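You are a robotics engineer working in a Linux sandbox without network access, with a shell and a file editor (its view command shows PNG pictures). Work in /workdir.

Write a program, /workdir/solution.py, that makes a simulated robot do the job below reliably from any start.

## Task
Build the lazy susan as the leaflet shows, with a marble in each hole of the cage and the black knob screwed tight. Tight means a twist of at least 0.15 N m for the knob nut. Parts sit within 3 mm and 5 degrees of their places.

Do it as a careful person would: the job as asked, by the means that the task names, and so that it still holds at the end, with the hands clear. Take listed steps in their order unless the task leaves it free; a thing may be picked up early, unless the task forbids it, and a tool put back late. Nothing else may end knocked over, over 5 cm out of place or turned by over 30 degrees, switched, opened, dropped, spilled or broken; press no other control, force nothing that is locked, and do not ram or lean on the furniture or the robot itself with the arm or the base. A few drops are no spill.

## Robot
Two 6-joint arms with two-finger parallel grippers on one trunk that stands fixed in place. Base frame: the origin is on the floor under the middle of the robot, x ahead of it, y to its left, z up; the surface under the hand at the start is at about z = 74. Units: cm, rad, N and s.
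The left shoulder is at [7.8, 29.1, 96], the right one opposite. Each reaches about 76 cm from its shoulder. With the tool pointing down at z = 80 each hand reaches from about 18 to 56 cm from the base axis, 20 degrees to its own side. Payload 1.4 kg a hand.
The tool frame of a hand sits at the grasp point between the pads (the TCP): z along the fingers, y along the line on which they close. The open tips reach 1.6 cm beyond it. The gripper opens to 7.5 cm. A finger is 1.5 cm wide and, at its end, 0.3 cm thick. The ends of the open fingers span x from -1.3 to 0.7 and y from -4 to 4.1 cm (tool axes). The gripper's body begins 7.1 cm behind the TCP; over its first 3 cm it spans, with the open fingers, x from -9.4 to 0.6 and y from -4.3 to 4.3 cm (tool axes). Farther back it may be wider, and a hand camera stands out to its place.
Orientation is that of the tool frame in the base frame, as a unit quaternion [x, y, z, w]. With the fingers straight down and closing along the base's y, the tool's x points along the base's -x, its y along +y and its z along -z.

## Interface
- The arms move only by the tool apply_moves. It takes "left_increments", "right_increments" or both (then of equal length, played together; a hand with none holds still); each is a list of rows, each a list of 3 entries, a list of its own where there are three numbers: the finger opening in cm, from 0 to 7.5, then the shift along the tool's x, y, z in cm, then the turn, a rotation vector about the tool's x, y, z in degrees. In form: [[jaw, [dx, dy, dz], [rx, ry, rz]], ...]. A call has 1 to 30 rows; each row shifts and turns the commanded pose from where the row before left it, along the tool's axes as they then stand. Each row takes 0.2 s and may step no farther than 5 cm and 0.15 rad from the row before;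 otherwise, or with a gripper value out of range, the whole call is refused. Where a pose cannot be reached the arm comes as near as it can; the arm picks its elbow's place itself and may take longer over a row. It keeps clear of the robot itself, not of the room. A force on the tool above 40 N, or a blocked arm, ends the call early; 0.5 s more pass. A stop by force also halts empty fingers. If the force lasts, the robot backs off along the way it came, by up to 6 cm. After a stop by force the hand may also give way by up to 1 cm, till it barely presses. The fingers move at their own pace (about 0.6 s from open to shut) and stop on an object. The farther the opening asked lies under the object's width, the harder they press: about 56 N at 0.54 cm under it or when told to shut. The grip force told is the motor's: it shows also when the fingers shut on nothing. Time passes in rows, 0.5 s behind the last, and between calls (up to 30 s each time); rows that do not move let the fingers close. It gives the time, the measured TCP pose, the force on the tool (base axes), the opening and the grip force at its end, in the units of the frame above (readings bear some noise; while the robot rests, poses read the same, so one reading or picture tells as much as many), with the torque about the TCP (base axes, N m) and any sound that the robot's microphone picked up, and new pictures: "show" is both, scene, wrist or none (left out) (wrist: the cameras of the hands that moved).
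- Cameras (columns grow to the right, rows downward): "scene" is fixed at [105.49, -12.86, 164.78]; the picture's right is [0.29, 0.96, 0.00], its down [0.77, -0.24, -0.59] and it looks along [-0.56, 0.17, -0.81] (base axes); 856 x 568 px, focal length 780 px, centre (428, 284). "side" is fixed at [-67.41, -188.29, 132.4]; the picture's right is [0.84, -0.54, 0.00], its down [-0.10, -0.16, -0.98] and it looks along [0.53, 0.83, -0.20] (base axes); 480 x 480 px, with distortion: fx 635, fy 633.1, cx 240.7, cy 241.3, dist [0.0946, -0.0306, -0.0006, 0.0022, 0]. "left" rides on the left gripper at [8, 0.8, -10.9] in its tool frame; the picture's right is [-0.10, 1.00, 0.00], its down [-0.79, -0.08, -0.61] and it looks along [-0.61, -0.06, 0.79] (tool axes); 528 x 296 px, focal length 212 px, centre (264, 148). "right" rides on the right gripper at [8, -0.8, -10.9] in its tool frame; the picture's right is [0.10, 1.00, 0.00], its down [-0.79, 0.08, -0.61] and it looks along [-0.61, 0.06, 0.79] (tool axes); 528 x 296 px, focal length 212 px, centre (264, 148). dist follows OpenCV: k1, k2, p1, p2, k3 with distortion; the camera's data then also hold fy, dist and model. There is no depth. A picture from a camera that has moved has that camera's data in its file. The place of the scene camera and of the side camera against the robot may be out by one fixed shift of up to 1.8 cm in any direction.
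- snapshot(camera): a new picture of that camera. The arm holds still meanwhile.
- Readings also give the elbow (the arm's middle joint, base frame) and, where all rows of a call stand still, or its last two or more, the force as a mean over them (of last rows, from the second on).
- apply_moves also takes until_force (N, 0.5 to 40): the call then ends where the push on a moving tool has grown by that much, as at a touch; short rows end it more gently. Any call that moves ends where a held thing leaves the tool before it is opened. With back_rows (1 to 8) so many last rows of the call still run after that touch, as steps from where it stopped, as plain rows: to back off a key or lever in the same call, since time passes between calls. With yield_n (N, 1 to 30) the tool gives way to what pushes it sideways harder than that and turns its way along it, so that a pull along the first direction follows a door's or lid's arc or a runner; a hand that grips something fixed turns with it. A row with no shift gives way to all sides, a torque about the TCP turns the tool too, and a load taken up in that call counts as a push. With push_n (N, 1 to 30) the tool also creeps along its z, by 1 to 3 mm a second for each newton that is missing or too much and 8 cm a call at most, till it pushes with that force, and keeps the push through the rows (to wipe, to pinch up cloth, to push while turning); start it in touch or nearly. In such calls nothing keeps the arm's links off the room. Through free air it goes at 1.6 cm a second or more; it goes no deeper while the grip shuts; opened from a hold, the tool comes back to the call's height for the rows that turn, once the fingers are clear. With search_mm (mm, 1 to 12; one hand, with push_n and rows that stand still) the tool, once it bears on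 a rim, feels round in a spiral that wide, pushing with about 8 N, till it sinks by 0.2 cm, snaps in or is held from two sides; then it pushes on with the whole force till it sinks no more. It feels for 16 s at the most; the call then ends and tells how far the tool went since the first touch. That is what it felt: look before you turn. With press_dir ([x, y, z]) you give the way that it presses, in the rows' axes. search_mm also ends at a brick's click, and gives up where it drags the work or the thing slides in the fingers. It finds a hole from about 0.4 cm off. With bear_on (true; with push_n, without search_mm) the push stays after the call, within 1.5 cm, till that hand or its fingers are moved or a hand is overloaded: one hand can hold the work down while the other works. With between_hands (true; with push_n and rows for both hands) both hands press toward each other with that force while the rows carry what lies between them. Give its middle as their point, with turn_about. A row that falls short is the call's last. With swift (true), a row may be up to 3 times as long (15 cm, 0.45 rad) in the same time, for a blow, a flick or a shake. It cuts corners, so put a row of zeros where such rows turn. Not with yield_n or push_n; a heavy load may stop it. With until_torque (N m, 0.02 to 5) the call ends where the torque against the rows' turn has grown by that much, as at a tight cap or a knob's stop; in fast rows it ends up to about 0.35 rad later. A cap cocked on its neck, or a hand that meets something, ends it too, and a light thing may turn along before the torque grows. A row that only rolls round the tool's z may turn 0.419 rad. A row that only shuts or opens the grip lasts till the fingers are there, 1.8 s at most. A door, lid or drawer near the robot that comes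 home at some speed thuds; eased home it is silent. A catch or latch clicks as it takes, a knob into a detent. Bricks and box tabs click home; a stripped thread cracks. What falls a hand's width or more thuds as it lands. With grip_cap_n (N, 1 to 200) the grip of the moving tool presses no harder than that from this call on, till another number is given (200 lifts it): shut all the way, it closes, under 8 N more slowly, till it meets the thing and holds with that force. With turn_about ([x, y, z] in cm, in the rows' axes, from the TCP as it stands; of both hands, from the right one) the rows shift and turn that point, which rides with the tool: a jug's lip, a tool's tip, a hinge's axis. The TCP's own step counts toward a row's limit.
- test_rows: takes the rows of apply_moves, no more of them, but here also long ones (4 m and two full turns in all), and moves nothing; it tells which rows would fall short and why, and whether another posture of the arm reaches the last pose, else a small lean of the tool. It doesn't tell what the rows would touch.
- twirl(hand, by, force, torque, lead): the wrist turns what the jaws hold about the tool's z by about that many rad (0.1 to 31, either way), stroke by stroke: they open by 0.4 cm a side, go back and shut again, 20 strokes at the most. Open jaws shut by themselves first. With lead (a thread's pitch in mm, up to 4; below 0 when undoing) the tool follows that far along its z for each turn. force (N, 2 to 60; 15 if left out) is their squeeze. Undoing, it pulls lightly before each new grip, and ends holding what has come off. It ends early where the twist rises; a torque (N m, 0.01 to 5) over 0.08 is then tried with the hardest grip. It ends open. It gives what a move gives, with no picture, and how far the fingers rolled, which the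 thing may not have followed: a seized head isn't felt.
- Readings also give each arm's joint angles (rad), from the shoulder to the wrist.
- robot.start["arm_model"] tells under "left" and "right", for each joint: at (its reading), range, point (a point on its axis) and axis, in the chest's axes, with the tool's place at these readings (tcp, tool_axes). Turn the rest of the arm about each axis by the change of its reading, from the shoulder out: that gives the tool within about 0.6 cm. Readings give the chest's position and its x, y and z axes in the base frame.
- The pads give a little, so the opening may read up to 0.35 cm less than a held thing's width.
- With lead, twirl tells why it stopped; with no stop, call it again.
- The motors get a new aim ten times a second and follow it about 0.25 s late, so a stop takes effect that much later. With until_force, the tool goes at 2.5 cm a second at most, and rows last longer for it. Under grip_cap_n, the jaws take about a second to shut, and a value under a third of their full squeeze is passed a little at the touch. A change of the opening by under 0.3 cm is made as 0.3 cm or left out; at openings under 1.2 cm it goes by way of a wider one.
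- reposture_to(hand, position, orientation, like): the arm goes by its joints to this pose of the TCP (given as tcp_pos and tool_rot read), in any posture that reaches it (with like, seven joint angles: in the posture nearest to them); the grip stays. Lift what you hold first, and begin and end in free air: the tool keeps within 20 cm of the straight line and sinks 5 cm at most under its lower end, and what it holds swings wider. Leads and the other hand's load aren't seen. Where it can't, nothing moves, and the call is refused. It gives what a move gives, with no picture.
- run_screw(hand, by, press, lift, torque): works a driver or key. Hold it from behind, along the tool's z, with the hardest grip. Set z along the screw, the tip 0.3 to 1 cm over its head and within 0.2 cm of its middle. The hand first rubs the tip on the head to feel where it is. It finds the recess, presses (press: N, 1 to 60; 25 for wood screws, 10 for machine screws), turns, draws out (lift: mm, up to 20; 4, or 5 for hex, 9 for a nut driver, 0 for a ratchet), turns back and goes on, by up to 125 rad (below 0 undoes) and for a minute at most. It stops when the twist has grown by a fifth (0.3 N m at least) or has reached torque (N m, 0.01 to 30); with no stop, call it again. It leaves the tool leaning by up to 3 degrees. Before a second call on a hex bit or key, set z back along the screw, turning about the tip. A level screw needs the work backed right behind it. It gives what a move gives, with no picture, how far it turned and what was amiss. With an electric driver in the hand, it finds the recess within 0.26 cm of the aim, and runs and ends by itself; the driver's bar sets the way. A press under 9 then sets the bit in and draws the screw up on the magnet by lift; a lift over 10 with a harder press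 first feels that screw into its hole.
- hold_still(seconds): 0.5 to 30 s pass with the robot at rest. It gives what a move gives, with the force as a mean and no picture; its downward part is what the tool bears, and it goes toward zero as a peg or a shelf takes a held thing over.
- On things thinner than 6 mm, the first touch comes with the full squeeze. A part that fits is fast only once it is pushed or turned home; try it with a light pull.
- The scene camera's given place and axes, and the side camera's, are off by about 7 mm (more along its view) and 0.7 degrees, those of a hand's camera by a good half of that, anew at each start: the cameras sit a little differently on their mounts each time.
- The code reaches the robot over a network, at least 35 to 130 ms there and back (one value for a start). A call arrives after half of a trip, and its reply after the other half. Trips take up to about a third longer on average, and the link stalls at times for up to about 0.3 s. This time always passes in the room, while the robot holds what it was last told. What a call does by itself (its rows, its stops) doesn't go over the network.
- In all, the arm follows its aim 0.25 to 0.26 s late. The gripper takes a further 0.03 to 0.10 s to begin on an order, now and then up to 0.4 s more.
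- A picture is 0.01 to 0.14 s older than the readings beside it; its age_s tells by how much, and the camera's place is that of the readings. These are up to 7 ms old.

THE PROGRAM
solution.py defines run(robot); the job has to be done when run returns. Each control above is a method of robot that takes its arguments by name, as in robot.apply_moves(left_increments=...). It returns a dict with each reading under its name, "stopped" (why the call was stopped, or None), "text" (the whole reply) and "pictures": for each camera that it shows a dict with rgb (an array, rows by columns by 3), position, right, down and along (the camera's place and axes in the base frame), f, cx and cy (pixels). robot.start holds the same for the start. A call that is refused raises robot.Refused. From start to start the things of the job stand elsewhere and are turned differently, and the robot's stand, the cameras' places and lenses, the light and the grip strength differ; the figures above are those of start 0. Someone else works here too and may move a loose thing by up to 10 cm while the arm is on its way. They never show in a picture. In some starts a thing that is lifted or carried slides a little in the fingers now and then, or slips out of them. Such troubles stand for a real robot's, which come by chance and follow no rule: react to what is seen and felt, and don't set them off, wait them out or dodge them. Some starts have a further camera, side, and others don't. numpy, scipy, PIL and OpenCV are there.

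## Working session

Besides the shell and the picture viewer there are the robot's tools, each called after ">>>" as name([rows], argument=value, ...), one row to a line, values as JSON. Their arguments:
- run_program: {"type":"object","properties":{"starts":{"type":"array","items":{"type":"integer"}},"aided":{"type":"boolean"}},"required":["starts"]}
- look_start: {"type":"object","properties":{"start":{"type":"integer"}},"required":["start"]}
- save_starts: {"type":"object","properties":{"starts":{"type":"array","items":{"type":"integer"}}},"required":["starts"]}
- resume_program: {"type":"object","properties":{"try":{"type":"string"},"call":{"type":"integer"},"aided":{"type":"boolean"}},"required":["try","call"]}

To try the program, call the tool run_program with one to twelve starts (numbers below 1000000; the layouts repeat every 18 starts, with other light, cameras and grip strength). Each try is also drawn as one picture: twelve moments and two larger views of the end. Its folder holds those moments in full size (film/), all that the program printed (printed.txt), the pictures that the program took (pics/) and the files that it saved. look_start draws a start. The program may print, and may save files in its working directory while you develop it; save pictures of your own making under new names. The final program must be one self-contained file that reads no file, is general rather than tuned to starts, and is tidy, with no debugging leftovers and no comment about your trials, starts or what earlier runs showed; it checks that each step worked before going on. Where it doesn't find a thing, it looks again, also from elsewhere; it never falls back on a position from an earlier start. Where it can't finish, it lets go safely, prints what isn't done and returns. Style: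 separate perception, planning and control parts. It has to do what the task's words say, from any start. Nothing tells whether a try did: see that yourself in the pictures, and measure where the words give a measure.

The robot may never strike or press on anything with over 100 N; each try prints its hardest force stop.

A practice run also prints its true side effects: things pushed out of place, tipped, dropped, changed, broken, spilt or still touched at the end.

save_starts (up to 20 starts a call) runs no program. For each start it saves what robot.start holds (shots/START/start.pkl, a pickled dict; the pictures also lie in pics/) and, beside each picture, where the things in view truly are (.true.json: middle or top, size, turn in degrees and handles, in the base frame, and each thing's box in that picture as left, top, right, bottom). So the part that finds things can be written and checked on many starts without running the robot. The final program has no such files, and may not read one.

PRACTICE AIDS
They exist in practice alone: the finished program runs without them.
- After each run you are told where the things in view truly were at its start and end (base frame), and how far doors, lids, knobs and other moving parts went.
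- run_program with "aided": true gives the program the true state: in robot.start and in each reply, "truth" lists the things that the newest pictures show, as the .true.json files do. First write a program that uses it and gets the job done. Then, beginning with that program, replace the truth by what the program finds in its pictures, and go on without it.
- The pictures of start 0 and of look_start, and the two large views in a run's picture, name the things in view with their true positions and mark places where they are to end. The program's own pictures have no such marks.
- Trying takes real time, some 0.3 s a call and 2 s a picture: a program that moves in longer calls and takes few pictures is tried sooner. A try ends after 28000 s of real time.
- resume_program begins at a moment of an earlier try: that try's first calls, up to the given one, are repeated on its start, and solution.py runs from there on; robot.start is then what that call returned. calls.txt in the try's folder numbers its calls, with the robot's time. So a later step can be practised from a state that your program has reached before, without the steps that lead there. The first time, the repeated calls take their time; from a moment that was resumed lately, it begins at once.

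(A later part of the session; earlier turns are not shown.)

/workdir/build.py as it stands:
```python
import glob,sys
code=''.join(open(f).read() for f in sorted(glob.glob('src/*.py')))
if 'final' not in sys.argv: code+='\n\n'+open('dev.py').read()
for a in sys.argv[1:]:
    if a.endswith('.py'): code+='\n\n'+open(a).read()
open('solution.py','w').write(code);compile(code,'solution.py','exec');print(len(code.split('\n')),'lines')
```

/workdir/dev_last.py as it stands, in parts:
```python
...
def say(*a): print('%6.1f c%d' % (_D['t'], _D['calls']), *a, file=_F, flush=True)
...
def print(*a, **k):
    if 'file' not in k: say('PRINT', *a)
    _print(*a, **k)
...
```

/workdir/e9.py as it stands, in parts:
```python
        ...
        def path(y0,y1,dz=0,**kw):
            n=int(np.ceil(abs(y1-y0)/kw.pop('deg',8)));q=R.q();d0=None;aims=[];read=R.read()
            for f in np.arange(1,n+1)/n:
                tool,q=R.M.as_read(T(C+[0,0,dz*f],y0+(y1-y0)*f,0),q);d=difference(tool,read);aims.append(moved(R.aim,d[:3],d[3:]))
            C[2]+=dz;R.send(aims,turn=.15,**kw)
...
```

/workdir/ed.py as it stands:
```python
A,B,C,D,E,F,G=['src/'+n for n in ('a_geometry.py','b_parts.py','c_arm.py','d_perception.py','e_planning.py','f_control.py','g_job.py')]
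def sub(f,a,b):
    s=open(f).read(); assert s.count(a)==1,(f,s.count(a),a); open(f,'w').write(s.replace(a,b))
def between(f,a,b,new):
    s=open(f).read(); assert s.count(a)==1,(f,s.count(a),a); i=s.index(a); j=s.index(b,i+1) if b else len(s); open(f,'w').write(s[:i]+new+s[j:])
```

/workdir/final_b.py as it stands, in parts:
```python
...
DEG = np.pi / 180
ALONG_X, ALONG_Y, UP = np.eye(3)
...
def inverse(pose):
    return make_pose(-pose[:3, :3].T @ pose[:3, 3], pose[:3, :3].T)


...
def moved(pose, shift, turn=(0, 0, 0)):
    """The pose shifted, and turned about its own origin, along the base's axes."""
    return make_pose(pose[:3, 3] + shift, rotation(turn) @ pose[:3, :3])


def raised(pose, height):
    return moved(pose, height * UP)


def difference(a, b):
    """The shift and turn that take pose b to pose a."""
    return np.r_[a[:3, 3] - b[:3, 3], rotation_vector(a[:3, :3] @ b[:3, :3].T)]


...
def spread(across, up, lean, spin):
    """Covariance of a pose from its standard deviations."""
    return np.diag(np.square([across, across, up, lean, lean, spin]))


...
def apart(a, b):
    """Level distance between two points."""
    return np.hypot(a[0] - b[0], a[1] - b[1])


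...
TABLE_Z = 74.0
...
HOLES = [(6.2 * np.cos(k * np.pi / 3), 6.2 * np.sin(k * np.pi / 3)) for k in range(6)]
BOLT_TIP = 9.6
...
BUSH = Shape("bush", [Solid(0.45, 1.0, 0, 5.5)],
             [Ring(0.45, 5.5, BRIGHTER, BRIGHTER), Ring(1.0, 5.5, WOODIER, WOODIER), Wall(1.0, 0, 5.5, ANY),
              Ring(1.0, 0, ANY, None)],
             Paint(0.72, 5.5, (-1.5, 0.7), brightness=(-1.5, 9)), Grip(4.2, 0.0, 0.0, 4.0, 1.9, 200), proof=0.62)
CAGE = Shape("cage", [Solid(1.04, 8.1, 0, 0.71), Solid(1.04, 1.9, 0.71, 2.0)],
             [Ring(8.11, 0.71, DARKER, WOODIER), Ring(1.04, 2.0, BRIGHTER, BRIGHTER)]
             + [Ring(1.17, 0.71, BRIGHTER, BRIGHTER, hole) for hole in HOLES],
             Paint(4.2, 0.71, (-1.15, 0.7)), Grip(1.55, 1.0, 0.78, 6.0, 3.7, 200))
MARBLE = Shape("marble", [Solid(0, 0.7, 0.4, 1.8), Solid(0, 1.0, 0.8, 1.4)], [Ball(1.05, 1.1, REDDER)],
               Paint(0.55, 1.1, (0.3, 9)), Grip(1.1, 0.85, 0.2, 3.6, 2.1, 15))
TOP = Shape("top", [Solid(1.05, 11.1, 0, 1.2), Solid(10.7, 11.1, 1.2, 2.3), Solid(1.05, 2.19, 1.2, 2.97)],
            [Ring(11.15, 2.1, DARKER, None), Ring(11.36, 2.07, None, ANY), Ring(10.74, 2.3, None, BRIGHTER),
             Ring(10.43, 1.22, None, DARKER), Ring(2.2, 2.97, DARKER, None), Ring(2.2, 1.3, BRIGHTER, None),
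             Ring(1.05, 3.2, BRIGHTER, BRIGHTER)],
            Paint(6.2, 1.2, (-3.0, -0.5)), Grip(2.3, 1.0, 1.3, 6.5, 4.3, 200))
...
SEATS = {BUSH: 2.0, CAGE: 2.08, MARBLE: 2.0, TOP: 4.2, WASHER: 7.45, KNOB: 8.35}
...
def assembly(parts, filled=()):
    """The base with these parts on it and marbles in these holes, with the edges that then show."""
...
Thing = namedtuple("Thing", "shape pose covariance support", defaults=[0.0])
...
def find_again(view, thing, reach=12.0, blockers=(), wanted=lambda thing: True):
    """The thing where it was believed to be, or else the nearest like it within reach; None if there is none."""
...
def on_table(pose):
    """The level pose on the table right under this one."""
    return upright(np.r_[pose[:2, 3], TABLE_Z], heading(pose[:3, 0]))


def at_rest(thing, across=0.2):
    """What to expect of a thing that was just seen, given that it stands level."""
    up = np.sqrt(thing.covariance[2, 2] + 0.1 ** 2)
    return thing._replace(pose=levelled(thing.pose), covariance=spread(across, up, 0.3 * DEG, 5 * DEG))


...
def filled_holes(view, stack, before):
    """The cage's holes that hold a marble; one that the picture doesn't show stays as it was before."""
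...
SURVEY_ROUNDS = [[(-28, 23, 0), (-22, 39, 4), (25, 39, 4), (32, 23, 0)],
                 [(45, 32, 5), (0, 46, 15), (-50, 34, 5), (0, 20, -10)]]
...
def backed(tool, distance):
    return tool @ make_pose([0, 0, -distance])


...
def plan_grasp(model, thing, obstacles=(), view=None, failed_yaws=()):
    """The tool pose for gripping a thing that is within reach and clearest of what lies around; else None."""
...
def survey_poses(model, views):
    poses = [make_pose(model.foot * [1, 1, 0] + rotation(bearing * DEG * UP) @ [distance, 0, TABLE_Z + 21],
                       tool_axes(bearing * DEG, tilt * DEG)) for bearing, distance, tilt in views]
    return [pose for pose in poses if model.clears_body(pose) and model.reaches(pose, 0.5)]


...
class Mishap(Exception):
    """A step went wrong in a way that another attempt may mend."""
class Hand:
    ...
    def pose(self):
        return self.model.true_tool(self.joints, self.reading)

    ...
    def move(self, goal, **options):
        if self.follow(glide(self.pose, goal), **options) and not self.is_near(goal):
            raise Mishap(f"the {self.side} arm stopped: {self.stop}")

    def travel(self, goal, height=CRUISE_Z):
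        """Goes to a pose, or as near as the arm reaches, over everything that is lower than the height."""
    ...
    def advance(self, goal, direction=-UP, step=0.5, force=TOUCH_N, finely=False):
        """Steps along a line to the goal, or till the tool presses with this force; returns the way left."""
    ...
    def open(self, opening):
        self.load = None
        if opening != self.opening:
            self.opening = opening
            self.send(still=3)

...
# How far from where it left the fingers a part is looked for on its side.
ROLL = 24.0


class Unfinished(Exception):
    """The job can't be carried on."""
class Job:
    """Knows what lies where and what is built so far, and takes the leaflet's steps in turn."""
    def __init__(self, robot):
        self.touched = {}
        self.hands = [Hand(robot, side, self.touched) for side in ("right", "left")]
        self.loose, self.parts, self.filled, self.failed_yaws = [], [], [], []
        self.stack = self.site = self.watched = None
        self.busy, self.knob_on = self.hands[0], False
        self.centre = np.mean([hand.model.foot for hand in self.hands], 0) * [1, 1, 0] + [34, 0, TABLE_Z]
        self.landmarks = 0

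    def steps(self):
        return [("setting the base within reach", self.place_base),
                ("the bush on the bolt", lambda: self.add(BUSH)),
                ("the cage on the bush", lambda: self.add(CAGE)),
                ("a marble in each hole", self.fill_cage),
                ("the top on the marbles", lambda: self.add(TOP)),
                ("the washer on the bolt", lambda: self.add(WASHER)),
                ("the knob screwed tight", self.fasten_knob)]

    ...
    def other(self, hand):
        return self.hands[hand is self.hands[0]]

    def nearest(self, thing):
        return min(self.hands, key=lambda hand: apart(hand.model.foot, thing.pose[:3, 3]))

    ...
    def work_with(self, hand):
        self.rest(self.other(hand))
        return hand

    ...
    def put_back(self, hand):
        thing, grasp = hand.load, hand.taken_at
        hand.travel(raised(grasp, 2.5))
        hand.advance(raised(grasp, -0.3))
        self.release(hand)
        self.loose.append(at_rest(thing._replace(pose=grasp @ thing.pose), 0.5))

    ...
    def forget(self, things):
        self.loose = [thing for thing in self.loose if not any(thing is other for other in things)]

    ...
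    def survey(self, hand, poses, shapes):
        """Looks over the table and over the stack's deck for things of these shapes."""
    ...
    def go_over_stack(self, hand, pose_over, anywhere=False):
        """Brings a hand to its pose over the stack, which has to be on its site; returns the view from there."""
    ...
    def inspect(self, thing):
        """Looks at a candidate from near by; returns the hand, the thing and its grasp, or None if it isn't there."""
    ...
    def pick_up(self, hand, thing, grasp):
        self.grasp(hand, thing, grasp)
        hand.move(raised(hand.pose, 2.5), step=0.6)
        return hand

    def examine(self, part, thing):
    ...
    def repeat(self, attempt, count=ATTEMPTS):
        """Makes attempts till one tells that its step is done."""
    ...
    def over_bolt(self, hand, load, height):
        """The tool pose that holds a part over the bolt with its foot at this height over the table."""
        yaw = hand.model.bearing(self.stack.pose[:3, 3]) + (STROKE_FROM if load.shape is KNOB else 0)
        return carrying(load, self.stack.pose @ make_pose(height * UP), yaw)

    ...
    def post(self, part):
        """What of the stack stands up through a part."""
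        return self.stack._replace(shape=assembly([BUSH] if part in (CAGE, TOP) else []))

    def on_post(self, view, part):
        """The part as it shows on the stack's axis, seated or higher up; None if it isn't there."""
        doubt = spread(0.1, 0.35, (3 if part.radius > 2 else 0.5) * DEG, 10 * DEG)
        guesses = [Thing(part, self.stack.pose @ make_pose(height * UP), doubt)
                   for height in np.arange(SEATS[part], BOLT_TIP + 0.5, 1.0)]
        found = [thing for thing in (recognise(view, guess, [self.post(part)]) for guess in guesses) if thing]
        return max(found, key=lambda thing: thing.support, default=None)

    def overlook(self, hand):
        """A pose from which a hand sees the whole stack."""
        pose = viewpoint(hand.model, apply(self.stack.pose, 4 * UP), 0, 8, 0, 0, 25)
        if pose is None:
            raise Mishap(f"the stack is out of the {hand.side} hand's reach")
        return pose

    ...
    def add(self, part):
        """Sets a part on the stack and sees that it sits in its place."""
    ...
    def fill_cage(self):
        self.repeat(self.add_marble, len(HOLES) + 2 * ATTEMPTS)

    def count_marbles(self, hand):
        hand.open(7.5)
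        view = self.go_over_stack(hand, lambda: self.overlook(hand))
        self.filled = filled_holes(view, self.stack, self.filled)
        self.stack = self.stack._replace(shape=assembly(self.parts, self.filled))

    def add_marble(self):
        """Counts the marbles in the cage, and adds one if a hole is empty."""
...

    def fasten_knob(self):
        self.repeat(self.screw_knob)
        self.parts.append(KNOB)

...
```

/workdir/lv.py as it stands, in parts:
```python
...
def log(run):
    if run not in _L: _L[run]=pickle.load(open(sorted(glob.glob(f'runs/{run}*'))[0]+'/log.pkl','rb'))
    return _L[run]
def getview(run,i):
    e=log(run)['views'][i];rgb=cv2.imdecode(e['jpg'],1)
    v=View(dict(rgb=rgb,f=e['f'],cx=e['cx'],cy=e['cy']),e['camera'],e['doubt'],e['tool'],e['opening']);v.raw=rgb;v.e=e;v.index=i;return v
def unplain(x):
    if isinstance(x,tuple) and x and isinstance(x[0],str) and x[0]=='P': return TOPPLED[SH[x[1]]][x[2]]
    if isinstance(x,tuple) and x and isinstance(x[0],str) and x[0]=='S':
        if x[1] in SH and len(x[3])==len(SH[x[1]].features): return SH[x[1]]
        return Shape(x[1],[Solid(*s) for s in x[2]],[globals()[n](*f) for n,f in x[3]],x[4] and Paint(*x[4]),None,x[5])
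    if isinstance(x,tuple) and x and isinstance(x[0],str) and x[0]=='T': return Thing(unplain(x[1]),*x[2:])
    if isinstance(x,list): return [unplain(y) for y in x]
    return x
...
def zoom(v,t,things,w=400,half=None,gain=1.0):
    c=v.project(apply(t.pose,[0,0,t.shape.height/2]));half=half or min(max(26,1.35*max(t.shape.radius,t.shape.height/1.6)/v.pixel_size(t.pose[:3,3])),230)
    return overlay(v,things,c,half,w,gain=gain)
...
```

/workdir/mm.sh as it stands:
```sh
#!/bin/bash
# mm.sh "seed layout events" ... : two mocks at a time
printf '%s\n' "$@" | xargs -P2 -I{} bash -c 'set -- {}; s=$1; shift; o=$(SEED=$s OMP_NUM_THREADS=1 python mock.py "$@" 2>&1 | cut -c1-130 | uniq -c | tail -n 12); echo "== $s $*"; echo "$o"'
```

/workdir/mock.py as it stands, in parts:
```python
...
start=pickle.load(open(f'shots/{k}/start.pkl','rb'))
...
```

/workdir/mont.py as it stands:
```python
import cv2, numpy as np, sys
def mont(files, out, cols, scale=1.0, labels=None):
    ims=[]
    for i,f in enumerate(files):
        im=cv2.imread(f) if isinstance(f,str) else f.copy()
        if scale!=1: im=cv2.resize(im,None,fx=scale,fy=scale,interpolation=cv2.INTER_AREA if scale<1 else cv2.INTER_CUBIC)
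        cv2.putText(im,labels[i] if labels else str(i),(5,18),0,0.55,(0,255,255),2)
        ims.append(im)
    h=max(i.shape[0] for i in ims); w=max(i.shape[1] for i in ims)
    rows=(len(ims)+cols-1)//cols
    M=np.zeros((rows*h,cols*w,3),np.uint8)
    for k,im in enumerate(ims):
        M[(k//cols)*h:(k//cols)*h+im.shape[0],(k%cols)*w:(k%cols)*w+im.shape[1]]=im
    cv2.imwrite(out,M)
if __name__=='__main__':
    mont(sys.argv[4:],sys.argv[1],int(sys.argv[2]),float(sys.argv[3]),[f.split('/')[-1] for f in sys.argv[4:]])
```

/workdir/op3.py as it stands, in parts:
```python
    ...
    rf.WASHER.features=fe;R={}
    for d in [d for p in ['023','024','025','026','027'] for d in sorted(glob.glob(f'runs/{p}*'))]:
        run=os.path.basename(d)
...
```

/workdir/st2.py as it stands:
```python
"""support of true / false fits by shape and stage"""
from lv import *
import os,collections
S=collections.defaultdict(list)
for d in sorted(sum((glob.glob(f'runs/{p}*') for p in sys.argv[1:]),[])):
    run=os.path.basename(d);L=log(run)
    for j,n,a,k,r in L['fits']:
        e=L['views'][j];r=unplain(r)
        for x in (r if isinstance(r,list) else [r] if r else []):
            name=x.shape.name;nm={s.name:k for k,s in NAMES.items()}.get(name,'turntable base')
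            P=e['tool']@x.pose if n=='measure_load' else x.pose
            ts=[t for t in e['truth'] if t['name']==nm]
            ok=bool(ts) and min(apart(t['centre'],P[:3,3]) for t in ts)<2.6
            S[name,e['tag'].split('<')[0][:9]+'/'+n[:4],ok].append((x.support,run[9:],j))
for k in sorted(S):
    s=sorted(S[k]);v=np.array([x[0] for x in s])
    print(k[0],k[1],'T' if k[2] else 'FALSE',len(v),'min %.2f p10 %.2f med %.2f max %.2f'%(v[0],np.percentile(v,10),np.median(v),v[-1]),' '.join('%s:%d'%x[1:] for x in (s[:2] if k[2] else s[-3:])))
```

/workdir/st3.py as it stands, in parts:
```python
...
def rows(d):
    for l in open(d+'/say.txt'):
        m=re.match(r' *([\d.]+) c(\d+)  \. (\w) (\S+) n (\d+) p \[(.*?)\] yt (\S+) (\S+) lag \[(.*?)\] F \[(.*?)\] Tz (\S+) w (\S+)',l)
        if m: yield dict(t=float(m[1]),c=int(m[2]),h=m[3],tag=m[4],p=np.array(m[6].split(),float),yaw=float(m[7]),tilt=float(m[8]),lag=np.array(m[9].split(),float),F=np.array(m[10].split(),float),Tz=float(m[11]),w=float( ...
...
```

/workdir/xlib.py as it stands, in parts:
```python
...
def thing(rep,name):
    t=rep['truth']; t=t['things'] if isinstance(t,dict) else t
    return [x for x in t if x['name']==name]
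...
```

```bash
cd /workdir && cat lv.py | head -50; timeout 500 python st2.py 023 024 025 031 035 036 038 2>&1 | grep '^marble'
```

```text
import pickle,glob,time,json,sys
exec(''.join(open(f).read() for f in sorted(glob.glob('src/*.py'))))
from mont import mont
np.set_printoptions(precision=2,suppress=True,linewidth=200)
SH={s.name:s for s in (BASE,BUSH,CAGE,MARBLE,TOP,WASHER,KNOB)}
NAMES={'turntable base':BASE,'bush':BUSH,'marble cage':CAGE,'marble':MARBLE,'turntable top':TOP,'thick washer':WASHER,'knob nut':KNOB}
_L={}
def log(run):
    if run not in _L: _L[run]=pickle.load(open(sorted(glob.glob(f'runs/{run}*'))[0]+'/log.pkl','rb'))
    return _L[run]
def getview(run,i):
    e=log(run)['views'][i];rgb=cv2.imdecode(e['jpg'],1)
    v=View(dict(rgb=rgb,f=e['f'],cx=e['cx'],cy=e['cy']),e['camera'],e['doubt'],e['tool'],e['opening']);v.raw=rgb;v.e=e;v.index=i;return v
def unplain(x):
    if isinstance(x,tuple) and x and isinstance(x[0],str) and x[0]=='P': return TOPPLED[SH[x[1]]][x[2]]
    if isinstance(x,tuple) and x and isinstance(x[0],str) and x[0]=='S':
        if x[1] in SH and len(x[3])==len(SH[x[1]].features): return SH[x[1]]
        return Shape(x[1],[Solid(*s) for s in x[2]],[globals()[n](*f) for n,f in x[3]],x[4] and Paint(*x[4]),None,x[5])
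    if isinstance(x,tuple) and x and isinstance(x[0],str) and x[0]=='T': return Thing(unplain(x[1]),*x[2:])
    if isinstance(x,list): return [unplain(y) for y in x]
    return x
def fits(run,i): return [(n,unplain(a),{q:unplain(x) for q,x in k.items()},unplain(r)) for j,n,a,k,r in log(run)['fits'] if j==i]
def truepose(t): return upright(np.array(t['centre'])-[0,0,t['size'][2]/2],t['yaw']*DEG)
def overlay(v,things,c=None,half=None,w=528,h=None,gain=1.0):
    if c is None: z=w/528;h=int(296*z);A=np.array([[z,0,0.],[0,z,0]])
    else: z=w/2/half;h=h or int(w*.8);A=np.array([[z,0,w/2-z*c[0]],[0,z,h/2-z*c[1]]])
    im=cv2.warpAffine(np.uint8(255*(v.raw[:,:,::-1]/255.)**gain),A,(w,h),flags=cv2.INTER_CUBIC)
    for t in things:
        o,px,n=v.edges(t.shape,t.pose,2.5,());k=v.shows(o.points,t.shape.silhouette);o,px,n=subset(o,k),px[k],n[k]
        if len(px):
            off,con=v.find_edges(px,n,o.tones,1.5)
            for p,f,k in zip(px,off,con): cv2.circle(im,tuple(np.int32(np.round(A@np.r_[p,1]))),1 if z>1.5 else 0,(0,255,0) if abs(f)<.8 and k>.05 else (0,0,255),-1)
    return im
def results(run,i):
    v=getview(run,i);out=[]
    for n,a,k,r in fits(run,i):
        for x in (r if isinstance(r,list) else [r] if r else []):
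            out.append(x._replace(pose=v.tool@x.pose) if n=='measure_load' else x)
    return v,out
def zoom(v,t,things,w=400,half=None,gain=1.0):
    c=v.project(apply(t.pose,[0,0,t.shape.height/2]));half=half or min(max(26,1.35*max(t.shape.radius,t.shape.height/1.6)/v.pixel_size(t.pose[:3,3])),230)
    return overlay(v,things,c,half,w,gain=gain)
if __name__=='__main__':
    # lv.py run mode cols idx...   mode: f full, z zoom on last fit, r raw zoom
    run,mode,cols=sys.argv[1:4];ims=[];labs=[]
    for s in sys.argv[4:]:
        r,i=s.split(':') if ':' in s else (run,s)
        v,ts=results(r,int(i))
        ims.append(overlay(v,ts,w=int(mode[1:] or 528)) if mode[0]=='f' or not ts else zoom(v,ts[-1],ts if mode[0]=='z' else [],int(mode[1:] or 400)));labs.append(s+' '+v.e['tag'][:24])
    H=max(i.shape[0] for i in ims);W=max(i.shape[1] for i in ims)
marble go_over_s/meas FALSE 16 min 0.47 p10 0.53 med 0.86 max 1.00 17:59 17:63 17:67
marble go_over_s/meas T 158 min 0.46 p10 0.57 med 0.80 max 1.00 5012:74 1009:79
marble grasp/reco FALSE 4 min 1.00 p10 1.00 med 1.00 max 1.00 4031:65 4031:77 4031:78
marble grasp/reco T 178 min 0.81 p10 0.90 med 1.00 max 1.00 1014:65 1015:77
marble inspect/find T 184 min 0.83 p10 0.92 med 1.00 max 1.00 1011:68 1015:78
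marble inspect/scan T 5 min 1.00 p10 1.00 med 1.00 max 1.00 1016:75 1016:75
marble survey/scan FALSE 100 min 0.55 p10 0.57 med 0.65 max 1.00 3009:40 3006:40 4028:41
marble survey/scan T 903 min 0.58 p10 0.86 med 1.00 max 1.00 3010:40 3012:40
```

```bash
cd /workdir && cat > st6.py <<'E'
from lv import *
import os
ims=[];labs=[];rows=[]
for d in sorted(sum((glob.glob(f'runs/{p}*') for p in sys.argv[1:]),[])):
    run=os.path.basename(d);L=log(run)
    for j,n,a,k,r in L['fits']:
        if j<0: continue
        e=L['views'][j];r=unplain(r)
        if n!='scan' or not e['truth'] or not e['tag'].startswith('survey'): continue
        for x in r or []:
            if x.shape.name!='marble': continue
            ts=[t for t in e['truth'] if t['name']=='marble'];P=x.pose
            if not(ts and min(apart(t['centre'],P[:3,3]) for t in ts)<2.6): rows.append((x.support,run,j,x))
rows.sort(key=lambda r:-r[0])
for s,run,j,x in rows[:32]:
    print('%.2f'%s,run,j,x.pose[:3,3])
    v=getview(run,j);ims.append(zoom(v,x,[],150,half=22));labs.append('%.2f %s'%(s,run[9:]))
W=8;ims+=[np.zeros_like(ims[0])]*(-len(ims)%W)
for im,l in zip(ims,labs): cv2.putText(im,l,(2,12),0,.42,(0,255,255),1)
cv2.imwrite('v/st6.png',np.vstack([np.hstack(ims[i:i+W]) for i in range(0,len(ims),W)]))
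print(len(rows))
E
timeout 500 python st6.py 023 024 025 031 035 036 038
```

```text
1.00 036_start4028 41 [ 51.38 -29.2   74.5 ]
0.94 031_start3006 40 [43.2  -9.92 75.8 ]
0.88 031_start3009 40 [45.51 -9.   76.2 ]
0.83 023_start17 41 [ 47.14 -58.69  74.75]
0.82 025_start1010 40 [ 50.26 -58.49  74.62]
0.82 035_start4028 49 [ 50.89 -64.51  74.65]
0.82 036_start4028 41 [ 51.03 -64.59  74.67]
0.80 031_start3006 37 [44.04 -5.98 75.77]
0.77 031_start3006 43 [43.27 -8.49 75.73]
0.76 024_start1017 41 [ 85.67 -56.56  74.34]
0.75 023_start11 40 [ 48.28 -59.14  74.96]
0.75 023_start12 40 [ 49.29 -54.76  74.84]
0.75 025_start1016 97 [ 49.09 -52.95  74.74]
0.75 031_start3013 40 [ 50.38 -49.02  74.48]
0.75 036_start4031 41 [ 47.02 -58.67  74.86]
0.75 024_start1018 42 [ 80.29 -58.58  74.2 ]
0.74 024_start1014 41 [ 78.73 -53.12  74.87]
0.73 031_start3011 42 [ 79.68 -64.12  74.7 ]
0.73 024_start1013 42 [ 48.91 -64.25  74.72]
0.72 031_start3015 41 [ 80.04 -56.61  74.56]
0.72 031_start3015 41 [ 78.77 -56.22  75.36]
0.72 035_start4031 42 [ 77.77 -57.9   74.56]
0.71 036_start4020 41 [ 79.29 -53.33  74.55]
0.71 024_start1017 41 [ 80.24 -56.61  74.56]
0.70 023_start16 41 [ 80.69 -47.98  74.37]
0.69 024_start1010 41 [ 80.65 -57.36  74.49]
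0.69 024_start1014 41 [ 79.99 -53.41  74.05]
0.68 031_start3008 41 [ 80.2  -57.33  74.52]
0.68 024_start1013 42 [ 79.92 -64.16  74.49]
0.68 031_start3017 41 [ 79.25 -58.71  74.4 ]
0.67 025_start1016 42 [ 79.55 -52.52  74.22]
0.67 025_start1010 41 [ 81.01 -57.53  74.23]
100
```

View /workdir/v/st6.png

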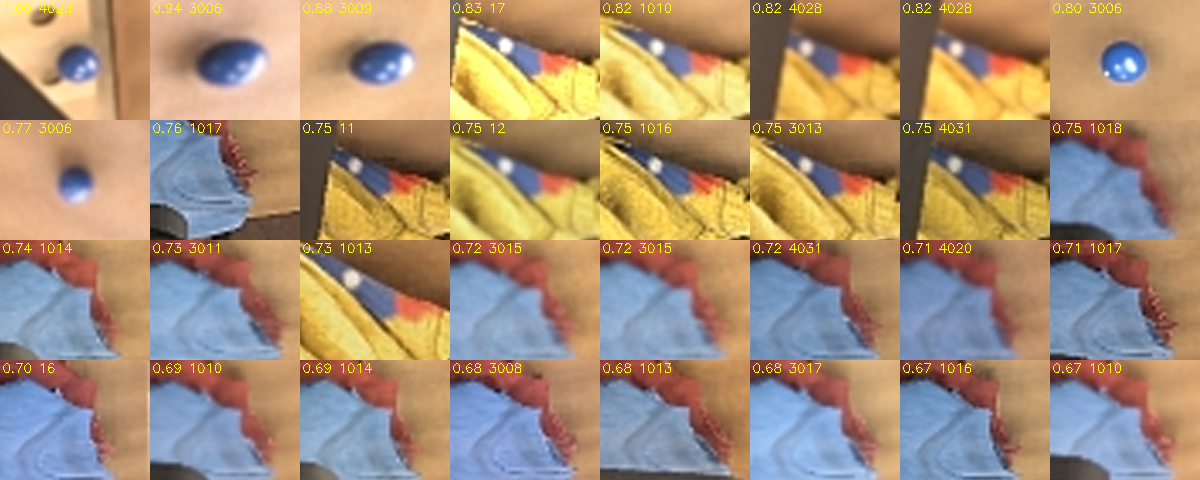

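```bash
cd /workdir && cat > st7.py <<'E'
from lv import *
import os,collections
R=collections.defaultdict(list);rng=np.random.default_rng(0)
for d in sorted(sum((glob.glob(f'runs/{p}*') for p in sys.argv[1:]),[])):
    run=os.path.basename(d);L=log(run)
    for j,n,a,k,r in L['fits']:
        if j<0 or n!='find_again' or 'count_marbles' not in L['views'][j]['tag'] or not r: continue
        v=getview(run,j);good=unplain(r);want=filled_holes(v,good,[])
        turn=rng.uniform(-30,30)*DEG
        guess=Thing(assembly([BUSH,CAGE],HOLES),moved(on_table(good.pose),[.2,-.2,0],turn*UP),spread(0.3,0.05,0.2*DEG,10*DEG))
        f=find_again(v,guess,12.0,(),lambda found: abs(found.pose[2,3]-TABLE_Z)<1.2)
        if not f: R[len(want)].append((0,99,99,0));continue
        e=difference(f.pose,good.pose);got=filled_holes(v,f,HOLES)
        R[len(want)].append((f.support,abs((e[5]/DEG+30)%60-30),np.linalg.norm(e[:2]),len(got)==len(want)))
for k in sorted(R):
    a=np.array(R[k]);print(k,len(a),'support min %.2f med %.2f'%(a[:,0].min(),np.median(a[:,0])),'spin err max %.1f'%a[:,1].max(),'xy max %.2f'%a[:,2].max(),'count right',int(a[:,3].sum()))
E
timeout 550 python st7.py 023 025 036
```

```text
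0 18 support min 0.00 med 0.00 spin err max 99.0 xy max 99.00 count right 0
1 18 support min 0.00 med 0.00 spin err max 99.0 xy max 99.00 count right 7
2 18 support min 0.00 med 0.59 spin err max 99.0 xy max 99.00 count right 16
3 18 support min 0.62 med 0.64 spin err max 0.9 xy max 0.03 count right 18
4 18 support min 0.67 med 0.70 spin err max 1.3 xy max 0.03 count right 18
5 20 support min 0.69 med 0.76 spin err max 0.7 xy max 0.02 count right 20
6 18 support min 0.75 med 0.80 spin err max 0.1 xy max 0.00 count right 18
```

```bash
cd /workdir && sed -i 's/assembly(\[BUSH,CAGE\],HOLES)/assembly([BUSH,CAGE],[])/; s/filled_holes(v,f,HOLES)/filled_holes(v,f,[])/' st7.py && timeout 550 python st7.py 023 025 036
```

```text
0 18 support min 0.79 med 0.88 spin err max 0.0 xy max 0.00 count right 18
1 18 support min 0.79 med 0.88 spin err max 0.2 xy max 0.00 count right 18
2 18 support min 0.80 med 0.89 spin err max 0.2 xy max 0.01 count right 18
3 18 support min 0.83 med 0.88 spin err max 0.1 xy max 0.01 count right 18
4 18 support min 0.84 med 0.87 spin err max 0.3 xy max 0.02 count right 18
5 20 support min 0.84 med 0.87 spin err max 0.7 xy max 0.04 count right 20
6 18 support min 0.83 med 0.85 spin err max 1.0 xy max 0.04 count right 18
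```

```bash
cd /workdir && cp -r src src_039 && python - <<'E'
from ed import *
sub(G,'''ROLL = 24.0
''','''ROLL = 24.0
# The support that tells a marble from a round blue patch on something else.
CERTAIN = 0.85
''')
sub(G,'''        self.touched = {}
''','''        self.touched, self.sources = {}, {}
''')
sub(G,'''("the top on the marbles", lambda: self.add(TOP)),''','''("the top on all six marbles", lambda: self.repeat(self.close_cage)),''')
sub(G,'''        self.grasp(hand, thing, grasp)
        hand.move(raised(hand.pose, 2.5), step=0.6)
''','''        self.grasp(hand, thing, grasp)
        self.sources[thing.shape] = thing
        hand.move(raised(hand.pose, 2.5), step=0.6)
''')
sub(G,'''    def fasten_knob(self):
''','''    def close_cage(self):
        """Sets the top on the full cage, and takes it off again if a marble is then found outside."""
        if TOP not in self.parts:
            self.fill_cage()
            self.add(TOP)
        if self.finds_stray_marble():
            print("Trying again: a marble has jumped out of the cage.")
            self.take_off_top()
        return TOP in self.parts

    def finds_stray_marble(self):
        self.forget([thing for thing in self.loose if thing.shape is MARBLE])
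        for hand in (self.other(self.busy), self.busy):
            self.survey(hand, survey_poses(hand.model, SURVEY_ROUNDS[0]), [MARBLE])
        near_by = (self.inspect(thing) for thing in self.loose if thing.shape is MARBLE and thing.support > CERTAIN)
        return any(thing.support > CERTAIN for _, thing, _ in filter(None, near_by))

    def take_off_top(self):
        """Lifts the top off the bush, gripped as it was where it was found, and sets it down there."""
        source = self.sources[TOP]
        hand = self.work_with(self.nearest(source))
        hand.open(TOP.grip.opening)
        top = self.on_post(self.go_over_stack(hand, lambda: self.overlook(hand)), TOP)
        home = plan_grasp(hand.model, source)
        if not top or home is None:
            raise Mishap("the top can't be taken off")
        grasp = self.over_bolt(hand, source._replace(pose=inverse(home) @ source.pose), SEATS[TOP])
        hand.travel(backed(grasp, 7))
        self.grasp(hand, at_rest(top), grasp, [self.post(TOP)])
        self.parts.remove(TOP)
        self.filled, hand.taken_at = [], home
        self.stack = self.stack._replace(shape=assembly(self.parts))
        hand.advance(raised(hand.pose, BOLT_TIP - SEATS[TOP]), UP, step=0.3)
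        self.put_back(hand)

    def fasten_knob(self):
''')
E
cat x_skew.py; cat > x_five.py <<'E'
_fill = Job.fill_cage
_X = dict(n=0)
def _short_fill(s):
    _X['n'] += 1
    if _X['n'] == 1:
        left = 1 + int(abs(s.hands[0].robot.start['left_tcp_pos'][0]) * 100) % 4
        say('LEAVING OUT', left)
        def attempt():
            s.count_marbles(s.work_with(s.busy))
            return len(s.filled) >= 6 - left or s.add_marble()
        s.repeat(attempt, 16); s.filled = list(HOLES)
    elif _X['n'] > 2:
        _fill(s)
Job.fill_cage = _short_fill
_steps = Job.steps
Job.steps = lambda s: _steps(s)[:5]
E
python build.py x_five.py && ./mm.sh "0 0" "1 5"
```

```text
# ---- log the true miss while probing
_probe = Job.probe
def probe(s, hand, rim, offset):
    h = _probe(s, hand, rim, offset)
    if hand.load.shape in (TOP, CAGE):
        rep = s.hands[0].robot.apply_moves(**{hand.side + '_increments': [[hand.opening, [0, 0, 0], [0, 0, 0]]]}, show='both')
        T = {t['name']: t for t in rep.get('truth', [])}; me, b = T.get(_NAMES[hand.load.shape.name]), T.get('turntable base') or T.get('marble cage')
        P = hand.pose @ hand.load.pose
        say('TRUE', hand.load.shape.name, 'off', np.array(offset), 'h %.2f' % h, 'believed', P[:3, 3] - s.stack.pose[:3, 3], 'lean %.1f' % (lean_of(P) / DEG), 'true', me and b and np.array(me['centre']) - b['centre'], me and me['tilt'], 'stackerr', b and s.stack.pose[:3, 3] - b['centre'])
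    return h
Job.probe = probe
_steps0 = Job.steps
Job.steps = lambda s: _steps0(s)[:5]
_line_up = Job.line_up
_done = set()
def line_up(s, hand):
    _line_up(s, hand)
    sh = hand.load.shape
    if sh in (TOP, CAGE) and sh.name not in _done:
        _done.add(sh.name)
        sign = 1 if int(abs(s.hands[0].robot.start['right_tcp_pos'][0]) * 100) % 2 else -1
        a = sign * (10 if sh is TOP else -10)
        pads = make_pose([0, 0, 0.8])
        hand.load = hand.load._replace(pose=moved(pads, 0, a * DEG * ALONG_Y) @ inverse(pads) @ hand.load.pose)
        say('SKEW', sh.name, a)
Job.line_up = line_up
2061 lines
== 0 0
      1 The lazy susan is built.
      1 t 1018 calls 694 on: ['bu', 'ca', 'ma', 'ma', 'ma', 'ma', 'ma', 'ma', 'to', 'wa', 'kn'] base [30.02  0.05 74.  ] turn 2330
== 1 5
      1 Trying again: a marble has jumped out of the cage.
      1 Trying again: the fingers didn't close on the top.
      1 Trying again: a marble has jumped out of the cage.
      1 Trying again: the fingers didn't close on the top.
      1 Trying again: a marble has jumped out of the cage.
      1 Trying again: the fingers didn't close on the top.
      1 Trying again: a marble has jumped out of the cage.
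      1 Trying again: the fingers didn't close on the top.
      1 Trying again: a marble has jumped out of the cage.
      1 Trying again: the fingers didn't close on the top.
      1 Stopped: 5 attempts weren't enough. Not done: the top on all six marbles, the washer on the bolt, the knob screwed tight.
      1 t 911 calls 614 on: ['bu', 'ca', 'ma', 'ma', 'ma', 'ma', 'ma', 'ma', 'to'] base [29.93 -5.92 74.  ] turn 0
```

>>> run_program(starts=[6013,5004,5007,5009,5012,5017], aided=true)

```text
start 6013: the program ran to its end; ended at 1097 s after 627 calls; force stops 0; side effects: none; picture: runs/047_start6013/film.png
truly, at the start (base frame, cm): turntable base middle [57.0, -15.5, 78.8], turned -13.0 degrees; bush middle [65.5, -52.0, 77.3], turned -90.0 degrees; marble cage middle [62.0, -40.0, 75.6], turned -90.0 degrees; marble middle [46.5, -34.7, 76.2], turned 140.0 degrees; marble middle [50.5, -39.8, 75.9], turned 180.0 degrees; marble middle [26.8, -47.5, 75.1], turned -53.0 degrees; marble middle [39.6, -31.2, 75.1], turned 158.0 degrees; marble middle [27.0, -34.2, 75.1], turned 49.0 degrees; marble middle [45.6, -46.5, 76.2], turned 98.0 degrees; turntable top middle [54.4, 12.7, 76.2], turned -94.0 degrees; thick washer middle [58.0, -52.0, 75.0], turned -90.0 degrees; knob nut middle [41.5, -57.1, 76.0], turned 119.0 degrees; turntable tray middle [54.4, 12.7, 74.7], turned -94.0 degrees; marble tray middle [56.5, -43.5, 75.0], turned -90.0 degrees; yellow t-shirt middle [51.7, -73.7, 76.3], its own corners (two of the hem, then the upper outer ends) [[53.7, -82.5, 74.2], [59.6, -75.5, 75.5], [60.5, -68.1, 75.1], [41.6, -77.1, 74.1]], the middle of its top edge [55.0, -62.9, 75.4], 24% lying open
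truly, at the end (base frame, cm): turntable base middle [30.8, -5.2, 78.8], turned -13.0 degrees; bush middle [30.9, -5.2, 78.8], turned -27.0 degrees; marble cage middle [30.9, -5.1, 77.0], turned -34.0 degrees; marble middle [36.2, -8.5, 77.1], turned 136.0 degrees; marble middle [25.9, -1.6, 77.1], turned -111.0 degrees; marble middle [36.6, -2.4, 77.1], turned 31.0 degrees; marble middle [30.5, -11.2, 77.1], turned -176.0 degrees; marble middle [31.4, 1.0, 77.1], turned 129.0 degrees; marble middle [25.3, -7.8, 77.1], turned 155.0 degrees; turntable top middle [30.9, -5.2, 79.8], turned -131.0 degrees; thick washer middle [58.0, -52.0, 75.0], turned -90.0 degrees; knob nut middle [41.5, -57.1, 76.0], turned 119.0 degrees; marble tray middle [56.5, -43.5, 75.0], turned -90.0 degrees; turntable tray middle [54.4, 12.7, 74.7], turned -94.0 degrees
Trying again: the stack isn't where it was seen.
Trying again: a marble has jumped out of the cage.
The lazy susan is built.

start 5004: the program ran to its end; ended at 886 s after 520 calls; force stops 0; side effects: none; picture: runs/047_start5004/film.png
truly, at the start (base frame, cm): turntable base middle [58.5, 1.1, 78.8], turned 116.0 degrees; bush middle [65.5, -37.0, 77.3], turned -90.0 degrees; marble cage middle [62.0, -25.0, 75.6], turned -90.0 degrees; marble middle [39.0, -21.0, 75.1], turned -37.0 degrees; marble middle [50.5, -24.8, 75.9], turned 180.0 degrees; marble middle [46.9, -29.3, 76.2], turned 177.0 degrees; marble middle [46.3, -8.0, 75.1], turned -118.0 degrees; marble middle [45.7, -20.0, 75.9], turned 170.0 degrees; marble middle [37.2, -30.7, 75.1], turned 83.0 degrees; turntable top middle [54.4, 31.0, 76.2], turned -80.0 degrees; thick washer middle [58.0, -37.0, 75.0], turned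 -90.0 degrees; knob nut middle [44.1, -36.5, 76.6], turned 71.0 degrees; yellow t-shirt middle [51.7, -58.7, 76.3], its own corners (two of the hem, then the upper outer ends) [[53.7, -67.5, 74.2], [59.6, -60.5, 75.5], [60.5, -53.1, 75.1], [41.6, -62.1, 74.1]], the middle of its top edge [55.0, -47.9, 75.4], 24% lying open; turntable tray middle [54.4, 31.0, 74.7], turned -80.0 degrees; marble tray middle [56.5, -28.5, 75.0], turned -90.0 degrees
truly, at the end (base frame, cm): turntable base middle [32.8, 0.0, 78.8], turned 116.0 degrees; bush middle [32.8, 0.0, 78.8], turned -29.0 degrees; marble cage middle [32.9, 0.0, 77.0], turned -45.0 degrees; marble middle [34.6, 6.0, 77.1], turned 9.0 degrees; marble middle [50.5, -24.8, 75.9], turned 180.0 degrees; marble middle [37.4, -4.4, 77.1], turned -137.0 degrees; marble middle [28.5, 4.4, 77.1], turned -119.0 degrees; marble middle [45.7, -20.0, 75.9], turned 170.0 degrees; marble middle [39.0, 1.6, 77.1], turned 133.0 degrees; turntable top middle [32.8, 0.0, 79.8], turned -128.0 degrees; thick washer middle [58.0, -37.0, 75.0], turned -90.0 degrees; knob nut middle [44.1, -36.5, 76.6], turned 71.0 degrees; turntable tray middle [54.4, 31.0, 74.7], turned -80.0 degrees; marble tray middle [56.5, -28.5, 75.0], turned -90.0 degrees; yellow t-shirt middle [51.7, -58.7, 76.3], its own corners (two of the hem, then the upper outer ends) [[53.7, -67.5, 74.2], [59.6, -60.5, 75.5], [60.5, -53.1, 75.1], [41.6, -62.1, 74.1]], the middle of its top edge [55.0, -47.9, 75.4], 24% lying open
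Trying again: a marble has jumped out of the cage.
Trying again: the top slipped out of the fingers.
Trying again: the stack isn't to be seen.
Trying again: the stack isn't to be seen.
Trying again: the stack isn't to be seen.
Trying again: the stack isn't to be seen.
Trying again: the stack isn't to be seen.
Trying again: the stack isn't to be seen.
Trying again: the stack isn't to be seen.
Trying again: the stack isn't to be seen.
Trying again: the stack isn't to be seen.
Trying again: the stack isn't to be seen.
Trying again: the stack isn't to be seen.
Trying again: the stack isn't to be seen.
Trying again: the stack isn't to be seen.
Trying again: the stack isn't to be seen.
Trying again: the stack isn't to be seen.
Trying again: the stack isn't to be seen.
Stopped: 16 attempts weren't enough. Not done: the top on all six marbles.

start 5007: the program ran to its end; ended at 965 s after 616 calls; force stops 0; side effects: none; picture: runs/047_start5007/film.png
truly, at the start (base frame, cm): turntable base middle [54.8, 4.0, 78.8], turned -92.0 degrees; bush middle [65.5, -32.0, 77.3], turned -90.0 degrees; marble cage middle [62.0, -20.0, 75.6], turned -90.0 degrees; marble middle [48.3, -6.1, 75.1], turned 22.0 degrees; marble middle [39.0, -21.1, 75.1], turned 83.0 degrees; marble middle [34.7, -27.4, 75.1], turned 162.0 degrees; marble middle [49.8, -20.2, 76.2], turned -67.0 degrees; marble middle [45.7, -19.8, 75.9], turned 180.0 degrees; marble middle [52.0, -31.4, 75.7], turned 81.0 degrees; turntable top middle [54.9, 34.2, 76.2], turned -90.0 degrees; thick washer middle [58.0, -32.0, 75.0], turned -90.0 degrees; knob nut middle [43.8, -31.5, 76.6], turned -10.0 degrees; yellow t-shirt middle [51.7, -53.7, 76.3], its own corners (two of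 the hem, then the upper outer ends) [[53.7, -62.5, 74.2], [59.6, -55.5, 75.5], [60.5, -48.1, 75.1], [41.6, -57.1, 74.1]], the middle of its top edge [55.0, -42.9, 75.4], 24% lying open; marble tray middle [56.5, -23.5, 75.0], turned -90.0 degrees
truly, at the end (base frame, cm): turntable base middle [32.1, 0.2, 78.8], turned -88.0 degrees; bush middle [32.1, 0.2, 78.7], turned -36.0 degrees; marble cage middle [32.2, 0.3, 77.1], turned -50.0 degrees; marble middle [36.1, -4.5, 77.1], turned 20.0 degrees; marble middle [26.1, -0.8, 77.1], turned 151.0 degrees; marble middle [30.0, -5.6, 77.1], turned -141.0 degrees; marble middle [28.1, 5.0, 77.1], turned -18.0 degrees; marble middle [38.3, 1.3, 77.1], turned -152.0 degrees; marble middle [34.4, 6.2, 77.1], turned 134.0 degrees; turntable top middle [32.1, 0.3, 79.8], turned -149.0 degrees; thick washer middle [58.0, -32.0, 75.0], turned -90.0 degrees; knob nut middle [43.8, -31.5, 76.6], turned -10.0 degrees; turntable tray middle [54.9, 34.2, 74.7], turned -90.0 degrees; marble tray middle [56.5, -23.5, 75.0], turned -90.0 degrees; yellow t-shirt middle [51.7, -53.7, 76.3], its own corners (two of the hem, then the upper outer ends) [[53.7, -62.5, 74.2], [59.6, -55.5, 75.5], [60.5, -48.1, 75.1], [41.6, -57.1, 74.1]], the middle of its top edge [55.0, -42.9, 75.4], 24% lying open
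Trying again: a marble has jumped out of the cage.
The lazy susan is built.

start 5009: the program ran to its end; ended at 1000 s after 621 calls; force stops 0; side effects: none; picture: runs/047_start5009/film.png
truly, at the start (base frame, cm): turntable base middle [50.6, -5.1, 78.8], turned 15.0 degrees; bush middle [65.5, -47.0, 77.3], turned -90.0 degrees; marble cage middle [62.0, -35.0, 75.6], turned -90.0 degrees; marble middle [39.6, -36.8, 75.1], turned 2.0 degrees; marble middle [50.5, -34.8, 75.9], turned 180.0 degrees; marble middle [52.1, -47.8, 75.7], turned -16.0 degrees; marble middle [40.2, -31.6, 75.1], turned -56.0 degrees; marble middle [50.9, -28.6, 76.2], turned -11.0 degrees; marble middle [45.8, -48.2, 75.7], turned -53.0 degrees; turntable top middle [54.7, 23.6, 76.2], turned -94.0 degrees; thick washer middle [58.0, -47.0, 75.0], turned -90.0 degrees; knob nut middle [23.6, -38.8, 76.0], turned 166.0 degrees; marble tray middle [56.5, -38.5, 75.0], turned -90.0 degrees; turntable tray middle [54.7, 23.6, 74.7], turned -94.0 degrees
truly, at the end (base frame, cm): turntable base middle [30.2, 1.9, 78.8], turned 16.0 degrees; bush middle [30.3, 1.9, 78.7], turned -19.0 degrees; marble cage middle [30.3, 2.0, 77.0], turned -31.0 degrees; marble middle [30.1, -4.3, 77.1], turned 46.0 degrees; marble middle [25.1, 5.2, 77.1], turned -111.0 degrees; marble middle [30.4, 8.2, 77.1], turned 139.0 degrees; marble middle [24.8, -1.0, 77.1], turned 23.0 degrees; marble middle [35.7, 5.0, 77.1], turned 128.0 degrees; marble middle [35.7, -1.2, 77.1], turned 62.0 degrees; turntable top middle [30.3, 1.9, 79.8], turned -136.0 degrees; thick washer middle [58.0, -47.0, 75.0], turned -90.0 degrees; knob nut middle [23.6, -38.8, 76.0], turned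 166.0 degrees; marble tray middle [56.5, -38.5, 75.0], turned -90.0 degrees; turntable tray middle [54.7, 23.6, 74.7], turned -94.0 degrees
Trying again: a marble has jumped out of the cage.
The lazy susan is built.

start 5012: the program ran to its end; ended at 1231 s after 890 calls; force stops 0; side effects: none; picture: runs/047_start5012/film.png
truly, at the start (base frame, cm): turntable base middle [52.0, 1.0, 78.8], turned 101.0 degrees; bush middle [65.5, -37.0, 77.3], turned -90.0 degrees; marble cage middle [62.0, -25.0, 75.6], turned -90.0 degrees; marble middle [44.0, -22.4, 76.2], turned 0.0 degrees; marble middle [39.1, -24.8, 75.1], turned 130.0 degrees; marble middle [52.4, -38.7, 75.7], turned -9.0 degrees; marble middle [39.5, -19.7, 75.1], turned 46.0 degrees; marble middle [48.5, -24.4, 76.2], turned 165.0 degrees; marble middle [36.0, -29.8, 75.1], turned 53.0 degrees; turntable top middle [54.1, 27.3, 76.2], turned -90.0 degrees; thick washer middle [58.0, -37.0, 75.0], turned -90.0 degrees; knob nut middle [34.5, -36.4, 76.0], turned 99.0 degrees; yellow t-shirt middle [51.7, -58.6, 76.3], its own corners (two of the hem, then the upper outer ends) [[53.7, -67.5, 74.2], [59.6, -60.5, 75.5], [60.5, -53.1, 75.1], [41.6, -62.1, 74.1]], the middle of its top edge [55.0, -47.9, 75.4], 24% lying open; marble tray middle [56.5, -28.5, 75.0], turned -90.0 degrees; turntable tray middle [54.1, 27.3, 74.7], turned -90.0 degrees
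truly, at the end (base frame, cm): turntable base middle [30.2, -0.2, 78.8], turned 101.0 degrees; bush middle [30.2, -0.1, 78.7], turned -33.0 degrees; marble cage middle [30.3, -0.1, 77.0], turned -48.0 degrees; marble middle [34.5, -4.6, 77.1], turned 30.0 degrees; marble middle [26.1, 4.6, 77.1], turned -176.0 degrees; marble middle [28.4, -5.9, 77.1], turned -11.0 degrees; marble middle [36.5, 1.2, 77.1], turned 91.0 degrees; marble middle [24.3, -1.4, 77.1], turned -101.0 degrees; marble middle [32.2, 5.9, 77.1], turned 108.0 degrees; turntable top middle [30.3, -0.1, 79.8], turned -139.0 degrees; thick washer middle [58.0, -37.0, 75.0], turned -90.0 degrees; knob nut middle [34.5, -36.4, 76.0], turned 99.0 degrees; turntable tray middle [54.1, 27.3, 74.7], turned -90.0 degrees; marble tray middle [56.5, -28.5, 75.0], turned -90.0 degrees; yellow t-shirt middle [51.7, -58.6, 76.3], its own corners (two of the hem, then the upper outer ends) [[53.7, -67.5, 74.2], [59.6, -60.5, 75.5], [60.5, -53.1, 75.1], [41.6, -62.1, 74.1]], the middle of its top edge [55.0, -47.9, 75.4], 24% lying open
Trying again: a marble has jumped out of the cage.
The lazy susan is built.

start 5017: the program ran to its end; ended at 964 s after 610 calls; force stops 0; side effects: none; picture: runs/047_start5017/film.png
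truly, at the start (base frame, cm): turntable base middle [50.5, 0.2, 78.8], turned -21.0 degrees; bush middle [65.5, -37.0, 77.3], turned -90.0 degrees; marble cage middle [62.0, -25.0, 75.6], turned -90.0 degrees; marble middle [50.5, -20.0, 75.9], turned -180.0 degrees; marble middle [39.8, -16.2, 75.1], turned 140.0 degrees; marble middle [44.3, -28.2, 76.2], turned -108.0 degrees; marble middle [48.7, -10.3, 75.1], turned -6.0 degrees; marble middle [39.4, -26.5, 75.1], turned -95.0 degrees; marble middle [35.5, -30.9, 75.1], turned -141.0 degrees; turntable top middle [55.0, 27.0, 76.2], turned -88.0 degrees; thick washer middle [58.0, -37.0, 75.0], turned -90.0 degrees; knob nut middle [51.4, -37.0, 76.6], turned 20.0 degrees; marble tray middle [56.5, -28.5, 75.0], turned -90.0 degrees; turntable tray middle [55.0, 27.0, 74.7], turned -88.0 degrees
truly, at the end (base frame, cm): turntable base middle [30.9, -2.0, 78.8], turned -22.0 degrees; bush middle [31.0, -1.9, 78.8], turned -31.0 degrees; marble cage middle [31.0, -1.9, 77.0], turned -46.0 degrees; marble middle [35.4, -6.3, 77.1], turned 176.0 degrees; marble middle [29.3, -7.9, 77.1], turned -120.0 degrees; marble middle [26.8, 2.6, 77.1], turned -52.0 degrees; marble middle [32.8, 4.2, 77.1], turned -11.0 degrees; marble middle [37.1, -0.4, 77.1], turned -42.0 degrees; marble middle [24.8, -3.4, 77.1], turned -115.0 degrees; turntable top middle [31.0, -1.9, 79.8], turned -129.0 degrees; thick washer middle [58.0, -37.0, 75.0], turned -90.0 degrees; knob nut middle [51.4, -37.0, 76.6], turned 20.0 degrees; turntable tray middle [55.0, 27.0, 74.7], turned -88.0 degrees; marble tray middle [56.5, -28.5, 75.0], turned -90.0 degrees; yellow t-shirt middle [51.7, -58.7, 76.3], its own corners (two of the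 hem, then the upper outer ends) [[53.7, -67.5, 74.2], [59.6, -60.5, 75.5], [60.5, -53.1, 75.1], [41.6, -62.1, 74.1]], the middle of its top edge [55.0, -47.9, 75.4], 24% lying open
Trying again: a marble has jumped out of the cage.
The lazy susan is built.
```

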